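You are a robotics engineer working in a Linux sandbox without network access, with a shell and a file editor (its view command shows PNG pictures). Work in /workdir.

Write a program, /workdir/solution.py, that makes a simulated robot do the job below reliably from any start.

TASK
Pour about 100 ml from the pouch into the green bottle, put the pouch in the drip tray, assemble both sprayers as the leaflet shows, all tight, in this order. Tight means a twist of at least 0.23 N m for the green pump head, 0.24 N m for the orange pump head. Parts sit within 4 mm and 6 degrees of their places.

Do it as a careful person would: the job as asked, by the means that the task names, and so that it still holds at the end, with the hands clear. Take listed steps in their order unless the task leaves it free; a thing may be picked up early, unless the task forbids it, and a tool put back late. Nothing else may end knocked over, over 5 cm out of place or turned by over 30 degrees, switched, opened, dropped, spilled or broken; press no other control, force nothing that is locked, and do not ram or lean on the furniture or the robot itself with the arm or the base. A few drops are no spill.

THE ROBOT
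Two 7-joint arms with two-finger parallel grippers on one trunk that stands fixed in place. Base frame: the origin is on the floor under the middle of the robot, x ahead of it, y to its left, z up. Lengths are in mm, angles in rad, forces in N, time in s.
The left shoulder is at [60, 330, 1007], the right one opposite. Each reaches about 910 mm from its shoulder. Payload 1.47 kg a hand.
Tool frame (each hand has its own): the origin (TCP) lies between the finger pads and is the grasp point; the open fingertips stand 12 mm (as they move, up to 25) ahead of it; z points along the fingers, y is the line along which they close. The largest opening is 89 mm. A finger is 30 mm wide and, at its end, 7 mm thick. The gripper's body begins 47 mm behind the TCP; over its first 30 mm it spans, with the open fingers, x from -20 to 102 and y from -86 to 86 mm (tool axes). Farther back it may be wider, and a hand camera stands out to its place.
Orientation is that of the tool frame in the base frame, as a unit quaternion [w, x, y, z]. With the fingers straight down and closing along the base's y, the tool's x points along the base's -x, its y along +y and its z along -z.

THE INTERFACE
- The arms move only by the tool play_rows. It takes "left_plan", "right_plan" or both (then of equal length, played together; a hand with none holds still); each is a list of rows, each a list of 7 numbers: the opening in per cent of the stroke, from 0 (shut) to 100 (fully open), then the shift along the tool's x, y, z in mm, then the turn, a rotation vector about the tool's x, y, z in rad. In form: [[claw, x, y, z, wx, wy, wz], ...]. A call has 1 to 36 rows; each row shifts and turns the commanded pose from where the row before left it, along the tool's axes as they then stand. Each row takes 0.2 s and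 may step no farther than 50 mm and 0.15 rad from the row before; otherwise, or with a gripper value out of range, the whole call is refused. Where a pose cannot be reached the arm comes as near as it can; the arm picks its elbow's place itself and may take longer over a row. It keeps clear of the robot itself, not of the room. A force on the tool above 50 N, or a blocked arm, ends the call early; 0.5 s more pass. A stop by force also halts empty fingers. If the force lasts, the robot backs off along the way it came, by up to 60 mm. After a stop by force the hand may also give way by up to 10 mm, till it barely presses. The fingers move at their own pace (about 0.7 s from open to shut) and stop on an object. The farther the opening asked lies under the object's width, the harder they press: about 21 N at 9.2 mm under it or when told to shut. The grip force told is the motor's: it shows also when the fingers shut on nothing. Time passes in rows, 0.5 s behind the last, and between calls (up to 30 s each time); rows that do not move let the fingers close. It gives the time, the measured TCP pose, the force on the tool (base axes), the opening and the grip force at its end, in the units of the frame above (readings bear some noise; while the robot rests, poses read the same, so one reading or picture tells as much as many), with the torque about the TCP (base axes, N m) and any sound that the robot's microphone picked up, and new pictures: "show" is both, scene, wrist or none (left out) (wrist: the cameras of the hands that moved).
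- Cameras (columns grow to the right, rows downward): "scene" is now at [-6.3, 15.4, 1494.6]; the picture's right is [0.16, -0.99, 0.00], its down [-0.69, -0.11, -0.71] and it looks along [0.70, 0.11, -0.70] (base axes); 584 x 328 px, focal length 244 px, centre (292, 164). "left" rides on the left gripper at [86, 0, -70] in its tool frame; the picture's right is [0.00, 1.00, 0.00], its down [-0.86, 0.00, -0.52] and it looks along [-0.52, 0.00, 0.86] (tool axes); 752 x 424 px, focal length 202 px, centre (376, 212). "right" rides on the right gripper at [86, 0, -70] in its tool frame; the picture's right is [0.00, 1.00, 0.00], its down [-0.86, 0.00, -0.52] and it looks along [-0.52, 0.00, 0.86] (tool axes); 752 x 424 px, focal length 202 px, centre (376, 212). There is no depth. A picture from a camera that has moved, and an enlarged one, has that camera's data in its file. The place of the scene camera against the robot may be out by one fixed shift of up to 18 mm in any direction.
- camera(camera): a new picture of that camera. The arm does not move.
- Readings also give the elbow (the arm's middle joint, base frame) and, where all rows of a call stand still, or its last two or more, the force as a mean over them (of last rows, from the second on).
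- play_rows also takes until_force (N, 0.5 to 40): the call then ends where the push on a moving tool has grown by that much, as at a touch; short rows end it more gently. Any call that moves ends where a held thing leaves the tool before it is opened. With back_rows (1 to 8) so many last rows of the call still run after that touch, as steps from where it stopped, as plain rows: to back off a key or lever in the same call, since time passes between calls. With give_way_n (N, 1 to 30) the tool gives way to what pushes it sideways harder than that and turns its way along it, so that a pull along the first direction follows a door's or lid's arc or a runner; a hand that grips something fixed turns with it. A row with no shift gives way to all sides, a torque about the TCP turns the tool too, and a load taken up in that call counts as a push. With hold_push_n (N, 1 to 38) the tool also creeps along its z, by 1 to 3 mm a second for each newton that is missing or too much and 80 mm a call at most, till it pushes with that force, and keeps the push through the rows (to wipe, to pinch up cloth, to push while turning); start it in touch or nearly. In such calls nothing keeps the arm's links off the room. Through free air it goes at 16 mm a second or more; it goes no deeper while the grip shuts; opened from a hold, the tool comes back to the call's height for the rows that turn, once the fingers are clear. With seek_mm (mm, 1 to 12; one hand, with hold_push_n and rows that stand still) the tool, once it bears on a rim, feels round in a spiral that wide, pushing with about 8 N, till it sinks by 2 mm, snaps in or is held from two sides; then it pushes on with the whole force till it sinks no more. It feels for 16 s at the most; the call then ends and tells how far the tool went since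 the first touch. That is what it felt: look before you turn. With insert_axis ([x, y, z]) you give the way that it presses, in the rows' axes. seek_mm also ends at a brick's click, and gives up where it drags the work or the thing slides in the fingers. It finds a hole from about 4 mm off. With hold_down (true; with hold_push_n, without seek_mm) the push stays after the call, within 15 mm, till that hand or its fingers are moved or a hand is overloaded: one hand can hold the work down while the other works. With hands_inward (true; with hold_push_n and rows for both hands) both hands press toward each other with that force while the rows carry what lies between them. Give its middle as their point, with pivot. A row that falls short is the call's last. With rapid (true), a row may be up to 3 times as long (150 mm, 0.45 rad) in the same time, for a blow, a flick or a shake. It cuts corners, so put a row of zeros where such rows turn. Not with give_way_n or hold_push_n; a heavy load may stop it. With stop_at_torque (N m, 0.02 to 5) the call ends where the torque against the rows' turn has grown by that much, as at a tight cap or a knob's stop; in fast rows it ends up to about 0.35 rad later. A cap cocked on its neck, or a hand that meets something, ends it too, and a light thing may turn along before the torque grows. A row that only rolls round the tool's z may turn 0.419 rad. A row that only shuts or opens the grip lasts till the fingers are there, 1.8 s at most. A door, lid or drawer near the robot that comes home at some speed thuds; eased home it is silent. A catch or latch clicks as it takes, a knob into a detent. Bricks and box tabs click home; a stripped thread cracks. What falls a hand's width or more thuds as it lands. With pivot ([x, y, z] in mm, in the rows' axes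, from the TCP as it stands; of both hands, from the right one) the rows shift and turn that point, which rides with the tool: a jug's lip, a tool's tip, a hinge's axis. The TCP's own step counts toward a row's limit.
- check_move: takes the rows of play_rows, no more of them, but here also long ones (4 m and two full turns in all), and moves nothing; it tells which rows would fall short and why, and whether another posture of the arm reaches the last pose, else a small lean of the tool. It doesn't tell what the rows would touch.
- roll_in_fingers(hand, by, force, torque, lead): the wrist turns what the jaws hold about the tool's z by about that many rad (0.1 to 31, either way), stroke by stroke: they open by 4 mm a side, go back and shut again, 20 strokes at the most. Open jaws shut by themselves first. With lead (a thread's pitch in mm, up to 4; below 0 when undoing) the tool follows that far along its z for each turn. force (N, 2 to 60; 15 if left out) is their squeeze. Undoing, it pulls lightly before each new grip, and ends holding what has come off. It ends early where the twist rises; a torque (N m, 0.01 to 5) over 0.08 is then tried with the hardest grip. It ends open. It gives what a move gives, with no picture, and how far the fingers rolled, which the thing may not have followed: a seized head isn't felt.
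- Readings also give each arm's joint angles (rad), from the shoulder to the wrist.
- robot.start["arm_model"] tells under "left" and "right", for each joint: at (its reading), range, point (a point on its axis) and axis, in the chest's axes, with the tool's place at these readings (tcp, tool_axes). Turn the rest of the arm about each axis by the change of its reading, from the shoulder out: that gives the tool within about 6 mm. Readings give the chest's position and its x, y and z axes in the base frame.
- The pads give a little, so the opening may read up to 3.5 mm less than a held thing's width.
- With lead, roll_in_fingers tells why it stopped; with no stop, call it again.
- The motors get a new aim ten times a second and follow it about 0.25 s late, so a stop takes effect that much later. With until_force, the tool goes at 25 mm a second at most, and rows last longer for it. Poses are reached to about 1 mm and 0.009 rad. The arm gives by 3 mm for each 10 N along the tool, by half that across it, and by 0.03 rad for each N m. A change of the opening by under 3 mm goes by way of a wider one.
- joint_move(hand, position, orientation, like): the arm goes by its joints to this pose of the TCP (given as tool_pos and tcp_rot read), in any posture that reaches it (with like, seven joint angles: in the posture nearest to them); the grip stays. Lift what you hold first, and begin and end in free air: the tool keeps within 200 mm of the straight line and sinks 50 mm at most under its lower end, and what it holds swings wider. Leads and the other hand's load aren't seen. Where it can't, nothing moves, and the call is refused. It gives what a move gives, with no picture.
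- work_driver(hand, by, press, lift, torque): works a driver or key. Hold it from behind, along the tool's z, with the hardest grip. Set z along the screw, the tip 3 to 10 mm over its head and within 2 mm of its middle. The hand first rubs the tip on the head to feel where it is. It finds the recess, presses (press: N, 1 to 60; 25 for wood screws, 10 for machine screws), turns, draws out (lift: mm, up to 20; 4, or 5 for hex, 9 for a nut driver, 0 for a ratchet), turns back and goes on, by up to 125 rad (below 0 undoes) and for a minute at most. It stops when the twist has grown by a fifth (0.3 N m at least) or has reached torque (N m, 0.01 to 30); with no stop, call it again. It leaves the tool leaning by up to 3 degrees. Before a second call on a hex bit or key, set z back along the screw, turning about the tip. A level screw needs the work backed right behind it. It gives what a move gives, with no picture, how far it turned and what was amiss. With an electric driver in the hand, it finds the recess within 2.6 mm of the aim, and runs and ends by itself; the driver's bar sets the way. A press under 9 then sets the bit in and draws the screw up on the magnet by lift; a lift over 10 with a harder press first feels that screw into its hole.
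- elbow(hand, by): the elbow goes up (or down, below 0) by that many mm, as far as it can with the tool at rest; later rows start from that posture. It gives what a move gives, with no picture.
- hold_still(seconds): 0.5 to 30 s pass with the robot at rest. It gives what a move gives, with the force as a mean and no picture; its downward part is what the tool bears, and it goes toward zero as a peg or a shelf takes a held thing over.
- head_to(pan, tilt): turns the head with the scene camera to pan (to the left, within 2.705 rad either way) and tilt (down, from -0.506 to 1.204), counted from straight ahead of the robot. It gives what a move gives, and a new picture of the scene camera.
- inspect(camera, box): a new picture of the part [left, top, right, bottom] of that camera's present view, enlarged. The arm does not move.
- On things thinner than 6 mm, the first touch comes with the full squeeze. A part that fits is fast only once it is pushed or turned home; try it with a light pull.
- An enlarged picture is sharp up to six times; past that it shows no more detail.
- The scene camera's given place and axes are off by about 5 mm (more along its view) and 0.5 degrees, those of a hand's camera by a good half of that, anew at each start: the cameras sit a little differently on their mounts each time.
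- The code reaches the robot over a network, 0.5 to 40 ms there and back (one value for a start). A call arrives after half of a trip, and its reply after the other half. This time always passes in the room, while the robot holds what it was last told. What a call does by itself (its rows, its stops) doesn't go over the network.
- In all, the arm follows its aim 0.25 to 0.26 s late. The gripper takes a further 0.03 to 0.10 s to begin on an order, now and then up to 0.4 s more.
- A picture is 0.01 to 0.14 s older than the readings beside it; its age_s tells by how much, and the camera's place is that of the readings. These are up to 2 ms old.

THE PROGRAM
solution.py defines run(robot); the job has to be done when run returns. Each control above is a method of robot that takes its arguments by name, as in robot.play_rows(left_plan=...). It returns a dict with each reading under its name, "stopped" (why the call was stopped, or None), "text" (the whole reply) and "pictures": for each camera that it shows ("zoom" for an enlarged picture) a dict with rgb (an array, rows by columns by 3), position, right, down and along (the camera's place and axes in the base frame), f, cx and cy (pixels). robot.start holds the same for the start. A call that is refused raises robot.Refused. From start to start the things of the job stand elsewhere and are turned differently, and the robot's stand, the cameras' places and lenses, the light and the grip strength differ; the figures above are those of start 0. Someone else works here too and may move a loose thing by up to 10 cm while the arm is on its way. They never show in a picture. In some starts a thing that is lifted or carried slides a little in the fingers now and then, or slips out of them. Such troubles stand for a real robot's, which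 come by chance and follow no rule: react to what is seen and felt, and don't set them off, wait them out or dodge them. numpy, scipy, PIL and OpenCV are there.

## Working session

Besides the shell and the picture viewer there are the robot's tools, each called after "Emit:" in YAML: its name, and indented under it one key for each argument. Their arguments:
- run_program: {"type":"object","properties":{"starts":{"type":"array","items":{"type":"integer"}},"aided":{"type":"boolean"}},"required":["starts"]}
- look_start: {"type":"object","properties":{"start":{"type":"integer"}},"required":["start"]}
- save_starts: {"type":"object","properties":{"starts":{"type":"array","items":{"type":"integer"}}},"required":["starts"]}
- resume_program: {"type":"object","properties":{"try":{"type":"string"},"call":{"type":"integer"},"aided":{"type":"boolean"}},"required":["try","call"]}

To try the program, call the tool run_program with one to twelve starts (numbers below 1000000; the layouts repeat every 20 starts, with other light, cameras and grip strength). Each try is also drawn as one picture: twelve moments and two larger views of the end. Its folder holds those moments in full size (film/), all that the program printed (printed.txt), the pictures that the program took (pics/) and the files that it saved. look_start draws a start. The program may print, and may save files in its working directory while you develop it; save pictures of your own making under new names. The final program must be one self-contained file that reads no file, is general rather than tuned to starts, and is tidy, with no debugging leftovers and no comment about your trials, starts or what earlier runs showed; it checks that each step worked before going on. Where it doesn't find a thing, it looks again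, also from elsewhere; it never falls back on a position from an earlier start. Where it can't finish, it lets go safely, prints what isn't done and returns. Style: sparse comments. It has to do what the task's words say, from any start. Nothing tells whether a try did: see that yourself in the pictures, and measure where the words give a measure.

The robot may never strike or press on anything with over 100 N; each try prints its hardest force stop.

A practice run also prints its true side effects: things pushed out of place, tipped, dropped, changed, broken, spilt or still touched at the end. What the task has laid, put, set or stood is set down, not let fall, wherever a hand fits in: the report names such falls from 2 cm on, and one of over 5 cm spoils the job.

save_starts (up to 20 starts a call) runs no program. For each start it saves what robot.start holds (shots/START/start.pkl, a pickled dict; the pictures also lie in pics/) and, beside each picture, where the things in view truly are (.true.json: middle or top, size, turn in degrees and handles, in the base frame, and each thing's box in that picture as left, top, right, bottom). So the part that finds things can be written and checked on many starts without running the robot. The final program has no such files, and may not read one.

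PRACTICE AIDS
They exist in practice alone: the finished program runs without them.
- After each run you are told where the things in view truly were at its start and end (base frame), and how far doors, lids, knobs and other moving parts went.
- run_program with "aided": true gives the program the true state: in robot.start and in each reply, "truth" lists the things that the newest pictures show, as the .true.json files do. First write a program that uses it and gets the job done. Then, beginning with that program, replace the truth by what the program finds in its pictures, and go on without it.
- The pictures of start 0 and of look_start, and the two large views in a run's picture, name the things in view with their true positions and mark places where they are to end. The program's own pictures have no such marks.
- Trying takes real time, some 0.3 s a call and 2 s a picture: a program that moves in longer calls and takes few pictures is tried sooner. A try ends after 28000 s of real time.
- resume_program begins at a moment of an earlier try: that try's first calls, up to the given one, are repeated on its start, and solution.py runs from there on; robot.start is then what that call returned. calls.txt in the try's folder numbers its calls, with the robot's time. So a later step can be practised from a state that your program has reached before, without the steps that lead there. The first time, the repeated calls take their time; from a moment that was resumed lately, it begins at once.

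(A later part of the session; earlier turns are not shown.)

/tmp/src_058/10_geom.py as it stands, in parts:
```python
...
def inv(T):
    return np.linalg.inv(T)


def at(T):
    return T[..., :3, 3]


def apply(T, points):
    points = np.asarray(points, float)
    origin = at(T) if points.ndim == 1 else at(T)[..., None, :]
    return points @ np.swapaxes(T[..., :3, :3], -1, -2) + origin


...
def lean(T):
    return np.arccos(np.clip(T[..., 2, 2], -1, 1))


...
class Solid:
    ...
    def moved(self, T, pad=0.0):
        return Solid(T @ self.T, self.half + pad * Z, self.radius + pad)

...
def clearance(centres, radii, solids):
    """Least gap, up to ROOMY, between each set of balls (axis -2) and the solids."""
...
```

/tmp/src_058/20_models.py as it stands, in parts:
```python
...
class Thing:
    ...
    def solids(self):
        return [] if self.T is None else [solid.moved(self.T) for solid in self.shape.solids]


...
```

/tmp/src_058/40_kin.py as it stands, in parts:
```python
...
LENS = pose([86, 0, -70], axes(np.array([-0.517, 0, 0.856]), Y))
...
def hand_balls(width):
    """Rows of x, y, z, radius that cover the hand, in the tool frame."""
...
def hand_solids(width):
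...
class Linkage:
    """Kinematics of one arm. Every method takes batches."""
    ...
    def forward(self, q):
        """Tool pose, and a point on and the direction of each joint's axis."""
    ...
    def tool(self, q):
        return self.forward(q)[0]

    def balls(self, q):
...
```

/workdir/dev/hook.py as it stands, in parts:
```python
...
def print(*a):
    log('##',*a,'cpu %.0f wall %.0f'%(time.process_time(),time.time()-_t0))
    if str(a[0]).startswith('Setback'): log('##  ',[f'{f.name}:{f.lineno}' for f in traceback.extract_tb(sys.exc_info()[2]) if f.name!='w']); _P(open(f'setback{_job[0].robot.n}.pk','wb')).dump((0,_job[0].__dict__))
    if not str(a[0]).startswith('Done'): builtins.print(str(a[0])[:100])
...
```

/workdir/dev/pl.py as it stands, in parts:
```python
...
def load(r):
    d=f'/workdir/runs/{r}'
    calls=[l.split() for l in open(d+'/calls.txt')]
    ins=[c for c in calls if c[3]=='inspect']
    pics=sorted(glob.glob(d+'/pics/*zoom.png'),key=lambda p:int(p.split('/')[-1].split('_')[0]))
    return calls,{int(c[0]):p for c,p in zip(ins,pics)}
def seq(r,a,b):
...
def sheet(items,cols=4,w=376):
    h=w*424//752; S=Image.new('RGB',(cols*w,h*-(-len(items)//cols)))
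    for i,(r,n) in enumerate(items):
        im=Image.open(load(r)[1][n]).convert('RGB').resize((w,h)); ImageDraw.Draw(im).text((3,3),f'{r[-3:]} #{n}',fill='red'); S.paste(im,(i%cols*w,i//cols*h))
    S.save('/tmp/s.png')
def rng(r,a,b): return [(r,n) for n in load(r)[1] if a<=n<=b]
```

```bash
cd /workdir; awk '/Poured/{f=1} f' runs/059_start111/log.txt | head -60 | cut -c1-330; echo; grep "^==" runs/059_start119/log.txt | cut -c1-170; grep -h "== mount" runs/059_start11[156]/log.txt
```

```text
## Poured 100 ml by the level and 108 ml by the weight. cpu 48 wall 1005
   route l (18, 0, 310) [[-0.712, 0.297, -0.3, 2.508, 1.749, 1.421, 0.363], [0.5, -0.3, 0.0, 1.85, 0.0, 1.4, 0.0]]
#323 t=452 jump<sweep<travel ~5.0 L [433.7 534.7 1159.1] F[-0.2 0.6 -0.2] Tz0.04 w67.8 
   q l [-0.48, -0.298, -0.017, 1.848, -0.003, 1.401, 0.005] [-0.5, -0.3, -0.0, 1.85, -0.0, 1.4, -0.0]
#324 t=456 pour<attempt<run ~9.5 R [537.1 31.9 905.3] F[0.5 -0.3 -1.7] Tz-0.01 w42.2 
   q r [0.414, 0.424, -0.068, 2.201, 2.101, 1.223, -2.623] 
## Done: pour into the green bottle. cpu 48 wall 1019
#325 t=457 run<run<<module> ~2.0 L [434.2 534.3 1158.9] F[-0.22 0.03 -0.02] Tz0.0 w67.8 R [536.9 31.8 905.8] F[0.02 -0.23 -1.72] Tz0.0 w42.2 
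## STEP 1 stow at call 325
   route r (10, 60, 490) [[0.412, 0.424, -0.066, 2.201, 2.103, 1.23, -2.623], [0.422, 0.298, -0.067, 2.218, 2.069, 1.168, -2.526], [0.603, 0.209, -0.079, 2.095, 1.421, 0.598, -1.864], [1.068, 0.202, -0.376, 1.959, -0.893, 0.74, -2.803], [1.299, 0.65, -0.695, 2.104, -2.953, 0.922, -2.779]]
#326 t=460 jump<sweep<travel ~4.1 R [536.5 32.8 956.3] F[0.8 0.5 -1.8] Tz0.03 w42.2 
   q r [0.421, 0.297, -0.063, 2.22, 2.07, 1.164, -2.527] [0.42, 0.3, -0.07, 2.22, 2.07, 1.17, -2.53]
#327 t=462 jump<sweep<travel ~3.6 R [537.4 32.5 936.5] F[1.2 0.0 -1.1] Tz-0.03 w42.2 
   q r [0.588, 0.209, -0.061, 2.096, 1.424, 0.59, -1.866] [0.6, 0.21, -0.08, 2.09, 1.42, 0.6, -1.86]
#328 REFUSED joint_move it found no way there; nothing moved
#329 t=467 sweep<travel<begin ~73.2 R [570.9 -13.8 984.7] F[-0.5 0.2 -0.6] Tz0.01 w42.3 
   q r [0.859, 0.195, -0.147, 1.95, -0.941, 0.775, -2.773] 
#330 REFUSED joint_move it found no way there; nothing moved
#331 t=471 sweep<travel<begin ~72.7 R [612.9 39.4 884.3] F[-0.5 0.2 -0.5] Tz-0.02 w42.3 
   q r [1.159, 0.59, -0.552, 2.107, -2.971, 0.939, -2.876] 
#332 t=472 photo<examine<offer ~5.2 L [433.8 534.5 1159.0] F[0.11 0.1 -0.07] Tz0.02 w67.8 R [612.9 39.5 884.2] F[0.01 0.31 -0.43] Tz0.03 w42.3 
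#333 pic right photo<examine<offer ~2.2
   route l (18, 0, 310) [[0.48, -0.298, 0.017, 1.848, 0.005, 1.401, -0.005], [0.954, 0.437, -0.865, 2.091, -1.22, 1.058, 2.296]]
#334 t=476 jump<sweep<travel ~11.0 L [592.9 208.7 957.4] F[0.0 -0.4 -0.4] Tz0.02 w67.8 
   q l [-0.93, 0.431, 0.838, 2.086, 1.223, 1.07, -2.293] [-0.95, 0.44, 0.86, 2.09, 1.22, 1.06, -2.3]
#335 t=477 photo<closeups<examine ~3.9 L [592.8 208.8 957.3] F[-0.45 0.2 -0.06] Tz0.01 w67.8 R [612.9 39.5 884.2] F[0.07 -0.12 -0.46] Tz0.0 w42.3 
#336 pic left photo<closeups<examine ~2.0
   route l (18, 0, 310) [[0.93, 0.429, -0.836, 2.086, -1.223, 1.07, 2.293], [0.455, 1.058, -0.423, 1.197, -1.002, 1.669, 2.175]]
#337 t=478 jump<sweep<travel ~5.7 L [662.9 206.6 920.1] F[0.0 0.5 0.5] Tz0.01 w67.8 
   q l [-0.464, 1.066, 0.443, 1.192, 0.988, 1.663, -2.169] [-0.45, 1.06, 0.42, 1.2, 1.0, 1.67, -2.18]
#338 t=479 photo<closeups<examine ~2.7 L [662.8 207.0 920.6] F[0.15 -0.06 -0.07] Tz-0.01 w67.8 R [612.9 39.3 884.2] F[-0.05 -0.02 -0.47] Tz0.0 w42.3 
#339 pic left photo<closeups<examine ~2.1
   fit pouch 3 q 0.65 moved [ 1.7  0.  -1. ] [ 4.1 -2.4 -1.2]
== examine pouch err [ 1.1 -1.6  1.8  0.6  0.7] tilt 4 age 0 in hand [-1.4  0.6  2.2] [-0.6  3.5 -1. ]
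   route l (18, 0, 310) [[0.466, 1.065, -0.443, 1.196, -0.988, 1.662, 2.169], [0.5, -0.3, 0.0, 1.85, 0.0, 1.4, 0.0]]
#340 t=483 jump<sweep<travel ~10.7 L [433.6 535.0 1158.8] F[-0.4 -0.6 0.7] Tz0.0 w67.8 
   q l [-0.485, -0.304, -0.014, 1.855, -0.003, 1.395, 0.003] [-0.5, -0.3, -0.0, 1.85, -0.0, 1.4, -0.0]
#341 t=483 settle<set_down<take ~2.5 R [609.8 36.2 887.2] F[-0.3 -0.2 0.4] Tz-0.03 w42.3 
   q r [1.222, 0.569, -0.63, 2.1, -3.026, 0.824, -2.859] 
#342 t=488 feel<set_down<take ~13.4 R [610.1 37.2 843.9] F[0.3 -0.6 0.7] Tz-0.01 w42.3 stopped in row 19 (right hand): the force on the tool changed by as much as was asked; the commanded pose now lies on the row's line, as far along as the tool got
   q r [1.312, 0.742, -0.707, 2.079, -2.974, 0.894, -2.742] 
#343 t=489 jaws<let_go<set_down ~3.3 R [609.6 37.4 843.5] F[-0.07 0.08 0.3] Tz0.01 w88.9 
   q r [1.312, 0.744, -0.707, 2.079, -2.972, 0.894, -2.742] 
#344 t=490 withdraw<let_go<set_down ~2.2 R [546.0 -0.9 855.0] F[-0.3 -0.2 -0.7] Tz0.0 w88.9 
   q r [1.571, 0.628, -0.89, 2.368, -2.958, 0.984, -2.71] 
   route r (18, 0, 310) [[1.571, 0.628, -0.89, 2.368, -2.958, 0.984, -2.71], [1.25, 0.205, -0.592, 2.505, -2.051, 1.323, -2.095], [-0.5, -0.3, 0.0, 1.85, 0.0, 1.4, 0.0]]
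#345 t=492 jump<sweep<travel ~2.0 R [558.5 -193.3 964.3] F[-0.4 0.3 -1.2] Tz-0.05 w88.9 
   q r [1.232, 0.199, -0.574, 2.508, -2.056, 1.325, -2.096] [1.25, 0.2, -0.59, 2.5, -2.05, 1.32, -2.1]
#346 t=495 jump<sweep<travel ~3.5 R [434.3 -534.8 1159.7] F[0.4 0.7 0.4] Tz-0.01 w88.9 
   q r [-0.476, -0.3, -0.019, 1.85, -0.007, 1.396, 0.01] [-0.5, -0.3, 0.0, 1.85, 0.0, 1.4, 0.0]
   route l (18, 0, 310) [[0.485, -0.302, 0.012, 1.854, 0.003, 1.395, -0.002], [0.193, 1.113, 0.036, 1.13, -1.312, 1.858, 2.296]]
#347 t=499 jump<sweep<travel ~3.3 L [662.4 207.0 874.5] F[0.5 -0.3 0.2] Tz-0.02 w67.8 
   q l [-0.208, 1.114, -0.01, 1.134, 1.297, 1.845, -2.299] [-0.19, 1.11, -0.04, 1.13, 1.31, 1.86, -2.3]
#348 t=500 photo<closeups<study ~1.0 L [662.3 207.2 874.8] F[0.04 -0.03 0.34] Tz-0.01 w67.8 R [434.5 -534.7 1159.3] F[0.16 0.04 0.29] Tz0.01 w88.9 
#349 pic left photo<closeups<study ~1.8
   route l (18, 0, 310) [[0.208, 1.112, 0.01, 1.136, -1.297, 1.845, 2.297], [-0.153, 0.064, 0.176, 1.771, -0.608, 2.057, 1.0], [-1.335, 0.285, 0.338, 2.028, 1.174, 1.1, -2.175]]
#350 t=502 jump<sweep<travel ~2.6 L [384.1 191.3 1091.7] F[-0.1 0.7 -0.1] Tz0.02 w67.8 
   q l [0.134, 0.063, -0.155, 1.772, 0.607, 2.056, -0.998] [0.15, 0.06, -0.18, 1.77, 0.61, 2.06, -1.0]
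#351 t=506 jump<sweep<travel ~4.6 L [488.2 -17.7 948.8] F[0.0 0.0 -0.2] Tz0.0 w67.8 
   q l [1.29, 0.283, -0.286, 2.028, -1.19, 1.114, 2.183] [1.33, 0.28, -0.34, 2.03, -1.17, 1.1, 2.17]

== mount [1.3  1.83 1.23] [-3.14  0.06  1.73] [77. 90. 94.]
== mount [-0.71 -2.95  0.58] [-5.4  -3.99 -2.31] [62. 73. 76.]
== survey pouch err [ 0.4 -1.2  0.4 -0.1  0. ] tilt 0 age 0
== survey holder err [ 1.5 -0.4  0.   0.   0. ] tilt 0 age 0
== survey green tube err [ 1.6 -0.6  0.   0.   0. ] tilt 0 age 0
== survey orange tube err [ 1.5 -0.4  0.   0.   0. ] tilt 0 age 0
== survey green bottle err [ 1.1 -0.2  0.   0.   0. ] tilt 0 age 0
== survey orange bottle err [ 1.2 -0.7 -0.   0.   0. ] tilt 0 age 0
== survey green head err [ 0.6 -1.3  1.9  0.1  1.9] tilt 14 age 0
== survey orange head err [ 1.2 -0.5  0.  -0.8  0. ] tilt 0 age 0
== survey green hood err [ 1.3 -0.   0.2 -1.4  0. ] tilt 0 age 0
== survey orange hood err [ 1.1 -0.8  0.2 -0.1  0. ] tilt 0 age 0
== survey green trigger err [ 1.3 -1.   0.   0.1  0. ] tilt 0 age 0
== survey orange trigger err [ 1.5 -0.5  0.  -0.1  0. ] tilt 0 age 0
== survey green nozzle err [ 1.7 -0.5  0.4  0.   0. ] tilt 0 age 0
== survey orange nozzle err [  0.9  -0.1   0.6   0.  180. ] tilt 0 age 6
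== survey tray err [6.6 0.4 0.  2.  0. ] tilt None age 2
== study green bottle err [ 1.  -0.7  0.   0.   0. ] tilt 0 age 0
== confirm green bottle err [ 1.2 -0.7  0.   0.   0. ] tilt 0 age 0
== examine green bottle err [ 0.4 -0.1  0.8  0.   0.4] tilt 0 age 0 in hand [ 1.7  0.1 -0.7] [-0.  -0.3 -0. ]
== study pouch err [-0.1 -1.   0.4 -0.1  0. ] tilt 0 age 0
== confirm pouch err [ 0.1 -0.8  0.4 -0.7  0. ] tilt 0 age 0
== examine pouch err [-2.3 -1.5  1.9  2.5  0.2] tilt 0 age 0 green bottle err [ 0. -0.  0.  0.  0.] tilt 0 age 0 in hand [1.3 3.6 1.6] [ 3.3 -0.  -0.6]
== examine pouch err [ 0.  -0.8  2.  -0.7  0.4] tilt 60 age 0 in hand [ 1.4  0.  -1.1] [ 0.5 -0.4  0.5]
== examine pouch err [ 1.2 -1.6  2.  -0.6  0.3] tilt 2 age 0 in hand [ 0.7 -1.2  2.5] [0.9 1.2 1.3]
== study pouch err [ 1.1 -2.5  1.9 -0.6  2. ] tilt 0 age 0
== mount [0.29 2.83 1.74] [-4.72  1.84  3.61] [ 93. 107. 106.]
== mount [ 4.06 -1.9  -2.11] [-3.47  1.5   2.48] [74. 80. 76.]
== mount [2.81 1.46 7.  ] [-0.73  0.98  0.55] [84. 96. 97.]
== mount [2.2  1.98 0.51] [ 1.26 -0.61 -2.86] [77. 89. 91.]
== mount [-1.01  0.01  3.88] [-0.08  1.6   1.89] [71. 83. 86.]
== mount [ 1.74  0.76 -0.97] [ 3.6  -0.08 -0.81] [80. 93. 99.]
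```

```bash
cd /workdir; cat dev/src/30_views.py; sed -n 60,170p dev/src/40_kin.py
```

```text
# ---------------------------------------------------------------- pictures

COMPASS = heading(rad(np.arange(0, 360, 15)))[:, :2]
HUES = {  # from log red/green, log green/blue and log brightness, all against the mat
    "green": lambda a, b, light: (a < -0.3) & (b > 0.13),
    "orange": lambda a, b, light: (a + 0.3 * b > 0.66) & (b > 0.35) | (a > 0.36) & (b > 0.12) & (a > b + 0.08),
    "blue": lambda a, b, light: (a < -0.1) & (b < -0.05),
    "purple": lambda a, b, light: b - 0.15 * np.abs(a) < -0.15,
    "white": lambda a, b, light: (np.abs(a - 0.06) < 0.09) & (np.abs(b - 0.05) < 0.1) & (light > 0.3),
    "wood": lambda a, b, light: (a > 0.12) & (b > 0.2),
}


def blocked(eye, points, solids):
    """Whether one of the solids, taken as a box, lies between the eye and each point."""
    if not solids:
        return np.zeros(np.broadcast_shapes(eye.shape, points.shape)[:-1], bool)
    into = inv(np.array([solid.T for solid in solids]))
    half = np.array([solid.half + solid.radius * (X + Y) for solid in solids])
    a, b = (np.tensordot(p, into[:, :3, :3], (-1, -1)) + at(into) for p in (eye, points))
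    step = 1 / (b - a + 1e-9)
    first, last = (-a * step - half * np.abs(step)).max(-1), (-a * step + half * np.abs(step)).min(-1)
    return (np.maximum(first, 0) < np.minimum(last, 1)).any(-1)


class View:
    """A picture from a hand's camera, with the solids that may hide things in it."""

    def __init__(self, picture, hand, screens):
        self.rgb = np.ascontiguousarray(picture["rgb"], np.uint8)
        self.given = pose(picture["position"], axes(np.array(picture["along"]), np.array(picture["right"])))
        self.f, self.centre = picture["f"], np.array([picture["cx"], picture["cy"]]) - 0.5
        self.size = np.array(self.rgb.shape[1::-1])
        self.hand, self.screens = hand, screens
        self.found = {}

    @property
    def T(self):
        return self.given @ self.hand.mount

    def project(self, points):
        T = self.T
        d = (points - at(T)) @ T[:3, :3]
        return self.centre + self.f * d[..., :2] / np.maximum(d[..., 2:], 1)

    def rays(self, pixels):
        d = (pixels - self.centre) / self.f
        return unit(np.concatenate([d, np.ones_like(d[..., :1])], -1)) @ self.T[:3, :3].T

    def frames(self, pixels):
        return ((pixels > 2) & (pixels < self.size - 3)).all(-1)

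    def sample(self, image, points):
        """Values of an image like this one at points in space, nan where it doesn't show them."""
        pixels = self.project(points)
        u, v = np.moveaxis(np.clip(pixels.round(), 0, self.size - 1).astype(int), -1, 0)
        values = image[v, u].astype(float)
        values[~self.frames(pixels)] = np.nan
        return values

    def mask(self, hue):
        smooth = cv2.GaussianBlur(self.rgb.astype(np.float32), (0, 0), 0.9)
        r, g, b = cv2.split(np.log((smooth + 4) / (self.hand.grey + 4).astype(np.float32)))
        return HUES[hue](r - g, g - b, g).astype(np.uint8)

    def blobs(self, hue):
        """For each blob of this colour, how far it reaches in each direction of the compass."""
        if hue not in self.found:
            contours = cv2.findContours(self.mask(hue), cv2.RETR_LIST, cv2.CHAIN_APPROX_SIMPLE)[0]
            self.found[hue] = np.reshape([(c[:, 0] @ COMPASS.T).max(0) + 1 for c in contours
                                          if cv2.contourArea(c, True) < -8], (-1, len(COMPASS)))
        return self.found[hue]


def mismatch(a, b, pixels):
    """By how many pixels the rays through matched points of two views miss each other."""
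    u, v, base = a.rays(pixels[:, :2]), b.rays(pixels[:, 2:]), at(b.T) - at(a.T)
    return np.cross(u, v) @ base / np.hypot(norm(np.cross(base, v)) / a.f, norm(np.cross(base, u)) / b.f)


def calibrate(views, hands):
    """Find how each camera sits on its mount, from details that several pictures share."""
    sift, matcher = cv2.SIFT_create(900, contrastThreshold=0.02), cv2.BFMatcher()
    details = [(view, *sift.detectAndCompute(cv2.cvtColor(view.rgb, cv2.COLOR_RGB2GRAY), None))
               for view in views]
    pairs = []
    for (a, spots_a, keys_a), (b, spots_b, keys_b) in itertools.combinations(details, 2):
        if min(len(spots_a), len(spots_b)) > 5 and norm(at(a.T) - at(b.T)) > 80:
            same = np.reshape([spots_a[m.queryIdx].pt + spots_b[m.trainIdx].pt
                               for m, n in matcher.knnMatch(keys_a, keys_b, 2)
                               if m.distance < 0.7 * n.distance], (-1, 4)) - 0.25
            sound = np.abs(mismatch(a, b, same)) < 0.025 * min(a.f, b.f)
            if sound.sum() > max(8, len(same) / 2):
                pairs.append((a, b, same[sound]))

    def misses(offsets):
        for hand, offset in zip(hands, offsets.reshape(-1, 6)):
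            hand.mount = pose(offset[:3], rot(offset[3:] / 500))
        return np.concatenate([offsets / 15] + [mismatch(*pair) for pair in pairs])

    offsets = np.zeros(6 * len(hands))
    for pixels in (3, 0.6):
        offsets = optimize.least_squares(misses, offsets, loss="cauchy", f_scale=pixels, xtol=1e-3).x
    misses(offsets)
        flip = np.sign(model["axis"][0][2])
        self.signs = np.array([flip, 1, flip, 1, flip, 1, flip])
        self.low, self.high = np.array(model["range"]).T

    def forward(self, q):
        """Tool pose, and a point on and the direction of each joint's axis."""
        x, y, z, shoulder = (np.broadcast_to(v, q.shape[:-1] + (3,))
                             for v in (X, Y, Z, self.shoulder))
        directions = [z]
        x, y = spin(x, y, q[..., 0])
        z, x = spin(z, x, q[..., 1])
        directions += [y, z]
        x, y = spin(x, y, q[..., 2])
        elbow = shoulder + UPPER[0] * x + UPPER[1] * z
        z, x = spin(z, x, q[..., 3])
        directions += [y, z]
        wrist = elbow - FORE[0] * x + FORE[1] * z
        x, y = spin(x, y, q[..., 4])
        z, x = spin(z, x, q[..., 5])
        directions += [y, z]
        tcp = wrist - WRIST[0] * x + WRIST[1] * z
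        x, y = spin(-x, -y, q[..., 6])
        points = np.stack([shoulder, shoulder, shoulder, elbow, wrist, wrist, tcp], -2)
        return pose(tcp, np.stack([x, y, z], -1)), points, np.stack(directions, -2)

    def tool(self, q):
        return self.forward(q)[0]

    def balls(self, q):
        T, points, directions = self.forward(q)
        elbow, wrist = points[..., 3, :], points[..., 4, :]
        hinge, fore, side = (directions[..., i, :] for i in (3, 4, 5))
        balls = [(wrist - a * fore - b * side, r) for a, b, r in (
            (0, 0, 58), (0, 48, 56), (58, 68, 56), (115, 50, 58), (80, 0, 52), (165, 0, 58),
            (230, 0, 60), (300, 0, 66))]
        balls += [((wrist + at(backed(T, WRIST[1] + 15))) / 2, 60), (elbow, 75),
                  (elbow - 70 * hinge, 70), ((elbow + self.shoulder) / 2, 80)]
        return np.stack([c for c, _ in balls], -2), np.array([r for _, r in balls], float)

    def solids(self, q):
        _, points, directions = self.forward(q)
        elbow, wrist = points[3:5]
        hinge, fore, side = directions[3:6]
        return [rod(wrist + 35 * side, wrist - 95 * side, 50), rod(wrist, wrist - 370 * fore, 55),
                rod(wrist - 65 * side, wrist - 65 * side - 150 * fore, 48),
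                rod(elbow + 55 * hinge, elbow - 120 * hinge, 70), rod(self.shoulder, elbow, 80)]

    def slack(self, T):
        """How much farther the arm could stretch at this tool pose."""
        d = at(backed(T, WRIST[1])) - self.shoulder
        along = dot(d, T[..., :3, 2])
        across = np.sqrt(np.maximum(dot(d, d) - along ** 2, 0))
        return STRETCH - np.hypot(along, across - WRIST[0])

    def postures(self, T, count=3):
        """The most comfortable distinct joint vectors for each pose, and their costs."""
        T = T[:, None]
        q7 = np.tile(np.linspace(-2.9, 2.9, 49), 2)
        branch = np.repeat([1, -1], 49)
        x6, y6 = spin(-T[..., :3, 0], -T[..., :3, 1], -q7)
        d = at(backed(T, WRIST[1])) + WRIST[0] * x6 - self.shoulder
        span, d = norm(d), unit(d)
        upper, fore = np.hypot(*UPPER), np.hypot(*FORE)
        bend = np.arccos(np.clip((span ** 2 - upper ** 2 - fore ** 2) / (2 * upper * fore), -1, 1))
        q4 = bend + np.arctan2(*UPPER) + np.arctan2(*FORE)
        dip = np.arctan2(upper * np.sin(bend), fore + upper * np.cos(bend)) + np.arctan2(*FORE)
        left = unit(np.cross(Z, d))
        up = np.cross(d, left)
        a, b = dot(up, y6), dot(left, y6)
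        ratio = dot(d, y6) / np.tan(dip) / np.maximum(np.hypot(a, b), 1e-9)
        swivel = wrap(np.arctan2(b, a) + branch * np.arccos(np.clip(ratio, -1, 1)))
        up, y4 = spin(up, left, swivel)
        z5 = spin(d, up, -dip)[0]
        z3 = spin(d, up, q4 - dip)[0]
        y2 = unit(np.cross(Z, z3))
        y2 = y2 * np.sign(dot(y2, y4 + left))[..., None]
        q = np.stack([swing(Y, y2, Z), swing(Z, z3, y2), swing(y2, y4, z3), q4, swing(y4, y6, z5),
                      swing(z5, T[..., :3, 2], y6), np.broadcast_to(q7, q4.shape)], -1)
        margin = np.minimum(q - self.low, self.high - q).min(-1)
        cost = (swivel ** 2 + q ** 2 @ [0, 0, 0.2, 0, 0.08, 0, 0.08]
                + (q[..., 5] < UNBENT + 0.05) * (2.5 - q[..., 5] * (1 + 0.3 * q[..., 4] ** 2))
                + 5 * np.maximum(q4 - 2.4, 0)
                + 3 * np.maximum(0.4 - margin, 0) + np.maximum(span - STRETCH + 25, 0) / 25)
        cost[(np.abs(ratio) > 1) | (span > STRETCH) | (span < 230) | (margin < 0.1)
             | (np.abs(swivel) > 1.6) | (q[..., 5] > 2.3)] = np.inf
        rows, picks, costs = np.arange(len(q)), [], []
        for _ in range(count):
            best = cost.argmin(1)
            picks.append(q[rows, best])
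            costs.append(cost[rows, best])
            cost[np.abs(q - picks[-1][:, None])[..., 4:].max(-1) < 0.45] = np.inf
        return np.stack(picks, 1), np.stack(costs, 1)

    def track(self, q, path):
        """Joint paths that follow the tool paths as the controller does, and which are sound."""
        out, sound = [q], np.ones(len(q), bool)
        for k in range(1, path.shape[1]):
            errors = []
            for _ in range(3):
                T, points, directions = self.forward(q)
                e = np.hstack([(at(path[:, k]) - at(T)) / 300,
                               np.cross(T[:, :3, :3], path[:, k, :3, :3], axis=1).sum(2) / 2])
                J = np.concatenate([np.cross(directions, at(T)[:, None] - points) / 300,
                                    directions], -1)
                gram = np.swapaxes(J, 1, 2) @ J + 1e-4 * np.eye(6)
                q = q + np.clip((J @ np.linalg.solve(gram, e[..., None]))[..., 0], -0.5, 0.5)
                errors.append(norm(e))
            sound &= (errors[-1] < 0.004) & (np.abs(q - out[-1]).max(1) < 9 * errors[0] + 0.02)
            sound &= np.minimum(q - self.low, self.high - q).min(1) > 0.08
            out.append(q)
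        return np.stack(out, 1), sound
```

```bash
cd /workdir; cat > solution.py <<'E'
def run(robot):
    print([l for l in robot.start['text'].split('\n') if not l.startswith(('chest','head'))])
E
./py <<'E'
st=pickle.load(open('/workdir/shots/0/start.pkl','rb'))
L=Linkage(st['arm_model']['right'],st['chest position'])
Q=np.array([[0.412, 0.424, -0.066, 2.201, 2.103, 1.23, -2.623], [0.422, 0.298, -0.067, 2.218, 2.069, 1.168, -2.526], [0.603, 0.209, -0.079, 2.095, 1.421, 0.598, -1.864], [1.068, 0.202, -0.376, 1.959, -0.893, 0.74, -2.803], [1.299, 0.65, -0.695, 2.104, -2.953, 0.922, -2.779]])
T=L.tool(Q); print(np.degrees(lean(T@inv(T[0]))))
E
cd dev; python3 - <<'E'
from pl import *
c,P=load('058_start119'); print(len(c)); seq('058_start119',2040,2087)
sheet(rng('058_start119',2060,2087)[-6:],3,500)
E
```

```text
[ 0.    0.02 34.27 96.6   0.08]
2087
h1.0 P#2041(+74,t2938)[591, -182, 1142]
 R1.6 J1.7 R0.7 R2.4 R0.9 R3.7 R0.9 R1.2 J2.2 h1.0 P#2052(+74,t2954)[581, -54, 1142]
 J4.9 h1.0 P#2055(+74,t2960)[474, -301, 1118]
 J5.6 h1.1 P#2058(+74,t2967)[431, -114, 1040]
 J5.7 h1.0 P#2061(+74,t2973)[557, -521, 1008]
 J5.2 J2.0 h1.0 P#2065(+74,t2982)[513, -117, 966]
 J2.6 J3.5 J2.2 h1.0 P#2070(+74,t2991)[319, -410, 881]
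 J2.5 J1.8 h1.0 P#2074(+74,t2996)[608, -351, 994]
 J6.4 R1.5 J2.7 J2.0 h1.0 P#2080(+74,t3010)[488, -258, 909]
 h1.1 P#2082(+74,t3011)[488, -258, 909]
 R0.7 R2.7 R1.1 J2.3 J2.5
```

View /tmp/s.png

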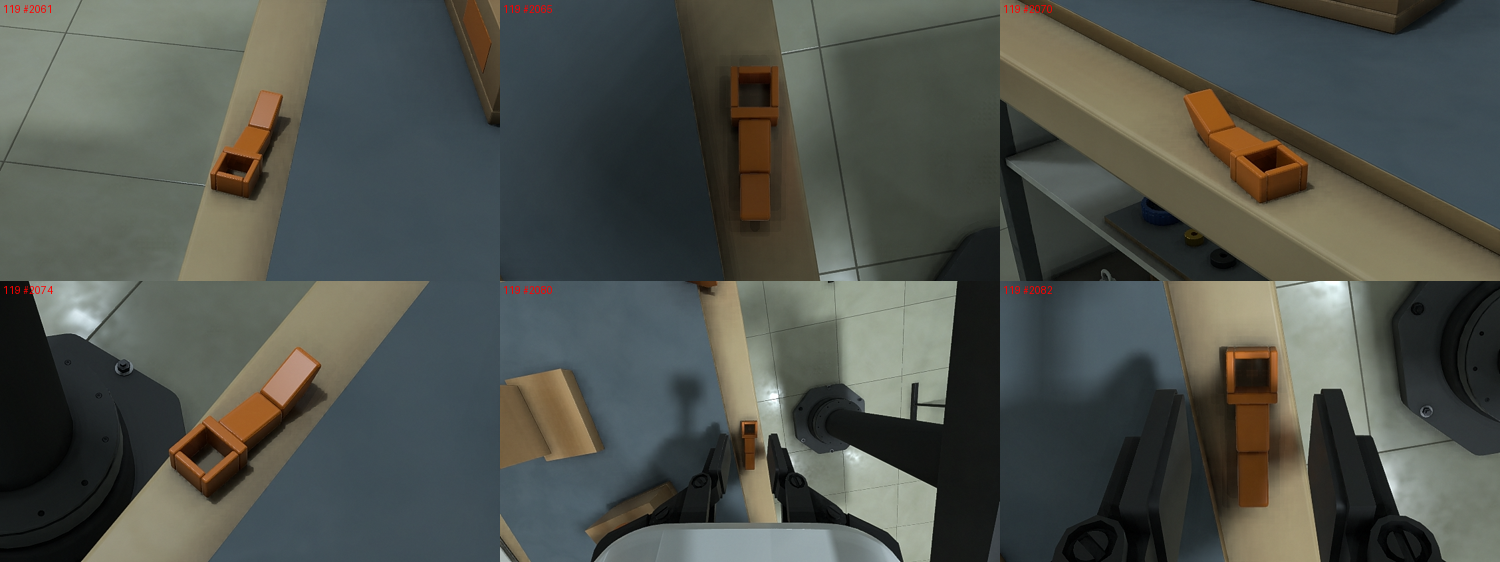

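Emit:
resume_program:
  try: "058_start116"
  call: 150

```text
start 116: the program ran to its end; ended at 236 s after 0 calls; force stops 0; side effects: spray pouch is still touched; picture: runs/060_start116/film.png
truly, at the start (base frame, mm): pouch middle [685.0, 340.0, 874.0], turned 90.0 degrees; green bottle middle [576.0, 310.0, 824.0], turned -94.0 degrees; spray drip top [800.0, 300.0, 753.0], turned -90.0 degrees; bottle holder middle [690.0, 30.0, 768.0], turned -90.0 degrees; dip tube middle [710.0, -244.0, 848.0], turned -90.0 degrees; orange bottle middle [788.0, 39.0, 824.0], turned 8.0 degrees; dip tube middle [710.0, -296.0, 848.0], turned -90.0 degrees; green pump head middle [556.0, 166.0, 775.0], turned 93.0 degrees; green trigger lever middle [513.0, 96.0, 753.0], turned 122.0 degrees; green sprayer hood middle [612.0, 425.0, 761.0], turned -159.0 degrees; orange pump head middle [637.0, -363.0, 775.0], turned 50.0 degrees; orange trigger lever middle [618.0, 145.0, 756.0], turned -91.0 degrees; orange nozzle middle [590.0, 37.0, 757.0], turned -177.0 degrees; orange sprayer hood middle [551.0, -385.0, 761.0], turned 145.0 degrees
truly, at the end (base frame, mm): pouch middle [609.0, 156.0, 879.0], turned 62.0 degrees; green bottle middle [576.0, 310.0, 824.0], turned -95.0 degrees; spray drip top [800.0, 300.0, 753.0], turned -90.0 degrees; bottle holder middle [690.0, 30.0, 768.0], turned -91.0 degrees; dip tube middle [710.0, -244.0, 848.0], turned -90.0 degrees; orange bottle middle [788.0, 39.0, 824.0], turned 8.0 degrees; dip tube middle [710.0, -296.0, 848.0], turned -90.0 degrees; green pump head middle [556.0, 166.0, 775.0], turned 93.0 degrees; green trigger lever middle [513.0, 96.0, 753.0], turned 122.0 degrees; green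 nozzle middle [762.0, 145.0, 757.0], turned 78.0 degrees; green sprayer hood middle [612.0, 425.0, 761.0], turned -159.0 degrees; orange pump head middle [637.0, -363.0, 775.0], turned 50.0 degrees; orange trigger lever middle [618.0, 145.0, 756.0], turned -91.0 degrees; orange nozzle middle [590.0, 37.0, 757.0], turned -177.0 degrees; orange sprayer hood middle [551.0, -385.0, 761.0], turned 145.0 degrees; sprayer board middle [690.0, 30.0, 744.0], turned -90.0 degrees
['t: 236.1', 'left_tool_pos: [580.8, 180.6, 926.1]', 'left_tcp_rot: [-0.408, 0.613, -0.572, -0.361]', 'left_force: [1.3, 0.5, 23.4]', 'left_mean force: [1.33, 0.98, 22.91]', 'left_torque: [-2.25, -2.24, 0.19]', 'left_width: 35.4', 'left_gripper_force: 26.3', 'left_joint angles: [0.806, 0.796, -0.237, 1.319, -0.747, 1.761, -0.78]', 'left_elbow: [238.4, 162.0, 1175.3]', 'right_tool_pos: [617.2, 47.6, 1128.0]', 'right_tcp_rot: [-0.309, 0.585, 0.705, 0.256]', 'right_force: [5.9, -0.6, 6.1]', 'right_mean force: [6.23, -1.12, 5.51]', 'right_torque: [-0.23, 0.33, 0.22]', 'right_width: 88.7', 'right_gripper_force: 0.1', 'right_joint angles: [0.166, 0.586, 0.298, 1.04, 0.653, 1.374, -1.433]', 'right_elbow: [259.0, -280.5, 1222.3]', 'the left forearm leant on something, up to 9 N']
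```

View /workdir/runs/060_start116/film.png

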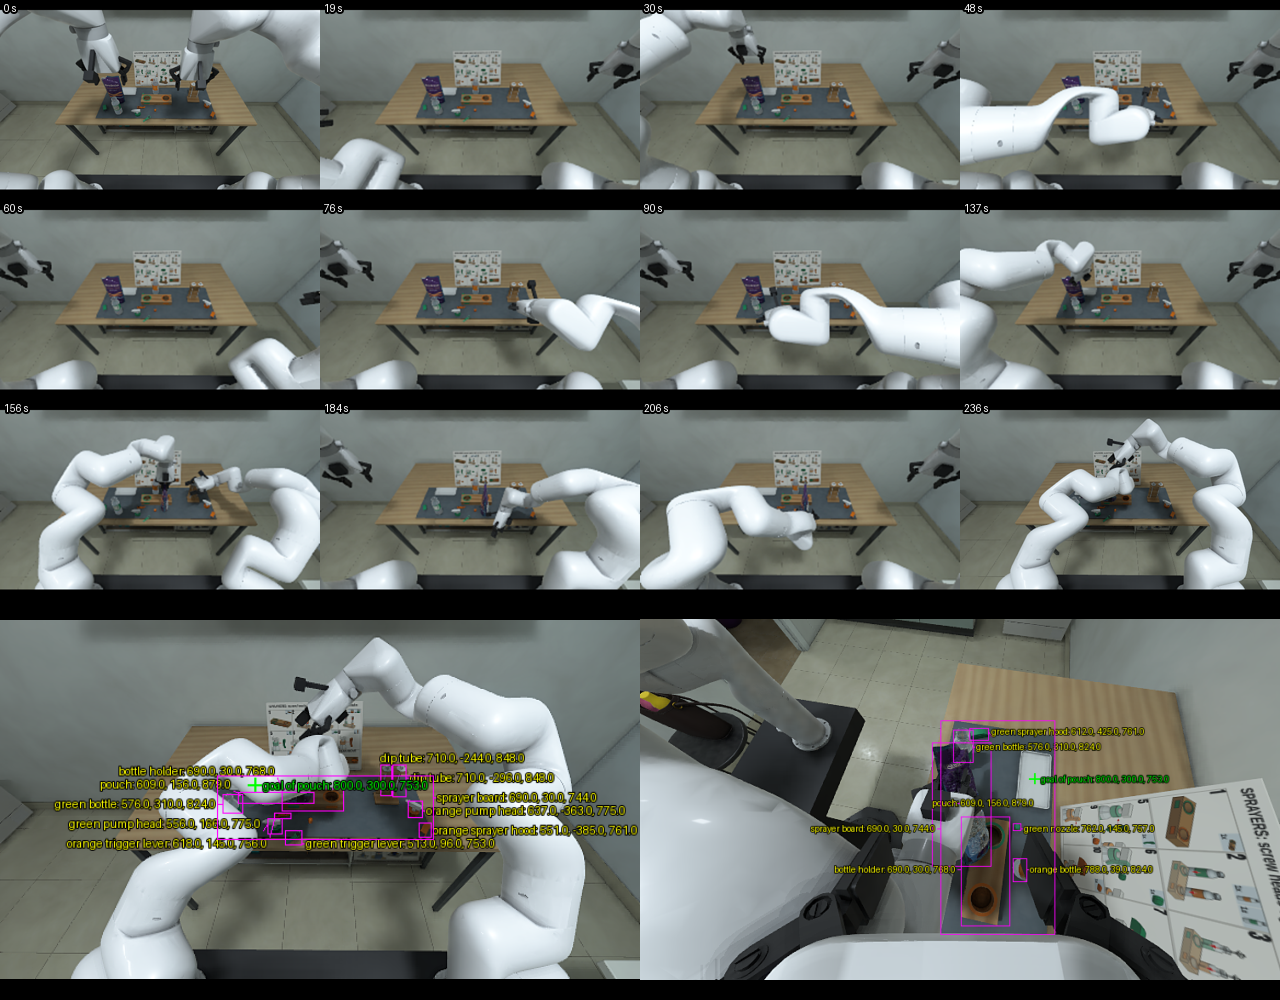

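```bash
cd /workdir; ./py <<'E'
st=pickle.load(open('/workdir/shots/0/start.pkl','rb'))
L=Linkage(st['arm_model']['left'],st['chest position']); R=Linkage(st['arm_model']['right'],st['chest position'])
ql=np.array([0.806, 0.796, -0.237, 1.319, -0.747, 1.761, -0.78])*L.signs; qr=np.array([0.166, 0.586, 0.298, 1.04, 0.653, 1.374, -1.433])
T,P,D=L.forward(ql); print(T.round(2),P.round(), at(T@LENS))
Tr,P,D=R.forward(qr); print(Tr.round(2),P.round(),at(Tr@LENS))
b=hand_balls(88.7)
for s in [s.moved(T) for s in hand_solids(35)]+L.solids(ql): print(round(float(clearance(apply(Tr,b[:,:3]),b[:,3],[s]))),round(float(clearance(*R.balls(qr),[s]))),end='; ')
E
grep -n "examine\|clasp" runs/059_start116/log.txt | grep "==\|clasp" | cut -c1-200
```

```text
[[  0.09  -1.     0.02 581.02]
 [ -0.41  -0.02   0.91 180.95]
 [ -0.91  -0.09  -0.41 925.86]
 [  0.     0.     0.     1.  ]] [[  60.  330. 1007.]
 [  60.  330. 1007.]
 [  60.  330. 1007.]
 [ 239.  162. 1176.]
 [ 518.  -23. 1071.]
 [ 518.  -23. 1071.]
 [ 581.  181.  926.]] [586.85  82.02 876.11]
[[  -0.12    0.98   -0.14  617.55]
 [   0.67    0.18    0.72   47.94]
 [   0.74   -0.     -0.68 1128.33]
 [   0.      0.      0.      1.  ]] [[  60. -330. 1007.]
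 [  60. -330. 1007.]
 [  60. -330. 1007.]
 [ 259. -281. 1223.]
 [ 578. -151. 1288.]
 [ 578. -151. 1288.]
 [ 618.   48. 1128.]] [ 616.36   54.7  1239.01]
20 20; 20 20; 20 20; 20 20; 20 20; 20 20; 20 20; 20 20; 20 20; 20 20; 20 20; 20 20; 20 20; 20 20; 202:#91 t=153 settle<clasp<seize ~0.6 L [684.3 328.7 1035.9] F[-0.8 0.0 1.0] Tz-0.01 w68.2 
204:#92 t=156 feel<clasp<seize ~2.7 L [684.1 328.3 960.6] F[0.4 0.1 0.6] Tz0.02 w68.2 
206:#93 t=158 jaws<clasp<seize ~2.4 L [684.0 328.2 961.1] F[0.18 0.16 0.88] Tz0.01 w17.5 
230:== examine pouch err [-0.5  0.1 -0.5  0.3  0.7] tilt 0 age 0 in hand [0.7 0.8 0.5] [0.7 0.2 1.9]
287:#133 t=219 settle<clasp<seize ~0.7 L [487.4 -25.5 870.4] F[-0.3 -0.2 0.0] Tz0.02 w89.1 
289:#134 t=222 feel<clasp<seize ~2.7 L [558.2 -29.5 845.0] F[1.1 0.3 0.8] Tz-0.01 w89.1 
291:#135 t=224 jaws<clasp<seize ~3.6 L [557.4 -30.1 845.9] F[-1.64 -0.33 1.51] Tz-0.01 w40.8 
316:== examine pouch err [ 0.5 -1.4  2.5 -0.2 -0.8] tilt 3 age 0 green bottle err [-0.3 -1.1  0.   0.   0. ] tilt 0 age 0 in hand [-2.1 -0.6  2.4] [-1.6  2.2 -0.9]
343:== examine pouch err [ 0.4  0.4 -0.6  3.1  0.5] tilt 62 age 0 in hand [-2.  -1.6  4.7] [-3.5  4.8 -0.6]
599:== examine pouch err [ 0.7 -0.5  0.7  3.3 -0.7] tilt 1 age 0 in hand [-1.7 -0.5  6.5] [-4.7  4.2 -0.7]
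```

Emit:
resume_program:
  try: "058_start116"
  call: 137

```text
start 116: the program ran to its end; ended at 218 s after 0 calls; force stops 0; side effects: spray pouch is still touched; picture: runs/061_start116/film.png
truly, at the start (base frame, mm): pouch middle [685.0, 340.0, 874.0], turned 90.0 degrees; green bottle middle [576.0, 310.0, 824.0], turned -94.0 degrees; spray drip top [800.0, 300.0, 753.0], turned -90.0 degrees; bottle holder middle [690.0, 30.0, 768.0], turned -90.0 degrees; dip tube middle [710.0, -244.0, 848.0], turned -90.0 degrees; orange bottle middle [788.0, 39.0, 824.0], turned 8.0 degrees; dip tube middle [710.0, -296.0, 848.0], turned -90.0 degrees; green pump head middle [556.0, 166.0, 775.0], turned 93.0 degrees; green trigger lever middle [513.0, 96.0, 753.0], turned 122.0 degrees; green sprayer hood middle [612.0, 425.0, 761.0], turned -159.0 degrees; orange pump head middle [637.0, -363.0, 775.0], turned 50.0 degrees; orange trigger lever middle [618.0, 145.0, 756.0], turned -91.0 degrees; orange nozzle middle [590.0, 37.0, 757.0], turned -177.0 degrees; orange sprayer hood middle [551.0, -385.0, 761.0], turned 145.0 degrees
truly, at the end (base frame, mm): pouch middle [632.0, 54.0, 916.0], turned 38.0 degrees; green bottle middle [576.0, 310.0, 824.0], turned -94.0 degrees; spray drip top [800.0, 300.0, 753.0], turned -90.0 degrees; bottle holder middle [690.0, 30.0, 768.0], turned -90.0 degrees; dip tube middle [710.0, -244.0, 848.0], turned -90.0 degrees; orange bottle middle [788.0, 39.0, 824.0], turned 8.0 degrees; dip tube middle [710.0, -296.0, 848.0], turned -90.0 degrees; green pump head middle [556.0, 166.0, 775.0], turned 93.0 degrees; green trigger lever middle [513.0, 96.0, 753.0], turned 122.0 degrees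; green nozzle middle [762.0, 145.0, 757.0], turned 78.0 degrees; green sprayer hood middle [612.0, 425.0, 761.0], turned -159.0 degrees; orange pump head middle [637.0, -363.0, 775.0], turned 50.0 degrees; orange trigger lever middle [618.0, 145.0, 756.0], turned -91.0 degrees; orange nozzle middle [590.0, 37.0, 757.0], turned -177.0 degrees; orange sprayer hood middle [551.0, -385.0, 761.0], turned 145.0 degrees; sprayer board middle [690.0, 30.0, 744.0], turned -90.0 degrees
['t: 217.9', 'left_tool_pos: [617.1, 55.6, 964.6]', 'left_tcp_rot: [0.625, -0.327, 0.687, 0.175]', 'left_force: [-0.3, 0.0, -2.6]', 'left_torque: [0.06, 0.07, 0.0]', 'left_width: 25.1', 'left_gripper_force: 27.9', 'left_joint angles: [1.1, 0.616, -0.325, 1.705, -1.323, 1.328, -0.707]', 'left_elbow: [170.8, 149.1, 1218.2]', 'right_tool_pos: [433.7, -534.5, 1159.0]', 'right_tcp_rot: [0.023, 0.965, -0.244, 0.094]', 'right_force: [0.3, -0.4, -0.9]', 'right_torque: [0.0, 0.03, 0.01]', 'right_width: 88.7', 'right_gripper_force: 0.1', 'right_joint angles: [-0.504, -0.302, 0.002, 1.852, 0.003, 1.398, -0.007]', 'right_elbow: [28.3, -312.4, 1300.5]']
```

```bash
cd /workdir; sed -n 291,303p runs/059_start116/log.txt | cut -c1-300; grep -n -A10 '^    "pouch"' dev/src/20_models.py
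```

```text
#135 t=224 jaws<clasp<seize ~3.6 L [557.4 -30.1 845.9] F[-1.64 -0.33 1.51] Tz-0.01 w40.8 
   q l [1.143, 0.503, -0.356, 2.1, -2.096, 0.735, -0.401] 
#136 t=225 withdraw<pick<take ~2.0 L [558.6 -28.9 889.6] F[-0.2 -0.2 -2.3] Tz0.0 w40.8 
   q l [1.143, 0.391, -0.37, 2.121, -2.044, 0.7, -0.525] 
   route l (18, 0, 550) [[-1.143, 0.391, 0.37, 2.121, 2.044, 0.7, 0.525], [-1.052, 0.597, 0.272, 1.72, 1.355, 1.344, 0.693], [-0.817, 0.86, 0.241, 1.289, 0.759, 1.807, 0.846]]
#137 t=227 jump<sweep<travel ~2.1 L [618.1 60.0 964.9] F[-0.4 0.0 -2.7] Tz-0.01 w40.3 
   q l [1.042, 0.595, -0.258, 1.719, -1.36, 1.347, -0.688] [1.05, 0.6, -0.27, 1.72, -1.36, 1.34, -0.69]
!! slid pouch by [ 2.  2. -1.] tilt 0>13 yaw 46.0
#138 t=228 jump<sweep<travel ~1.9 L [576.0 181.5 912.0] F[-0.1 -0.5 -2.3] Tz0.03 w40.3 
   q l [0.822, 0.864, -0.25, 1.286, -0.754, 1.806, -0.848] [0.82, 0.86, -0.24, 1.29, -0.76, 1.81, -0.85]
#139 t=229 photo<examine<offer ~1.2 L [575.9 181.4 911.8] F[0.08 0.24 -3.04] Tz-0.01 w40.3 R [434.4 -533.8 1159.2] F[-0.15 -0.13 -0.2] Tz-0.01 w88.7 
#140 pic left photo<examine<offer ~1.5
   route r (18, 0, 310) [[-0.511, -0.3, 0.012, 1.85, 0.002, 1.398, -0.002], [0.284, -0.378, 0.025, 1.647, -0.146, 1.567, 0.301], [1.06, 0.281, 0.015, 0.973, -0.302, 1.468, 0.604]]
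67:    "pouch": Shape(
68-        [block([-52, -28, 0], [52, 28, 125]), block([-60, -20, 125], [60, 20, 190]),
69-         block([-63, -10, 190], [63, 10, 251])],
70-        [beads([x, 0, 26], [x * 1.2, 0, 170], 26) for x in (-28, 0, 28)]
71-        + [beads([-50, 0, z], [50, 0, z], 14) for z in (208, 237)],
72-        [("purple", mirrored((-54, 0, 0), (54, 0, 0), (-59, 0, 130), (59, 0, 130), (-62, 0, 251),
73-                             (15, 0, 251), (61, 0, 230), (0, 28, 0), (-32, 22, 0), (32, 22, 0),
74-                             (0, 28, 100), (-30, 22, 100), (30, 22, 100), (0, 20, 160)))],
75-        attitudes((0 * X, 12)), (120, 400), [130], rough=2.0, vivid=0.72),
76-    "bottle": Shape(
77-        [post(26, 0, 122), post(17, 122, 150)],
```

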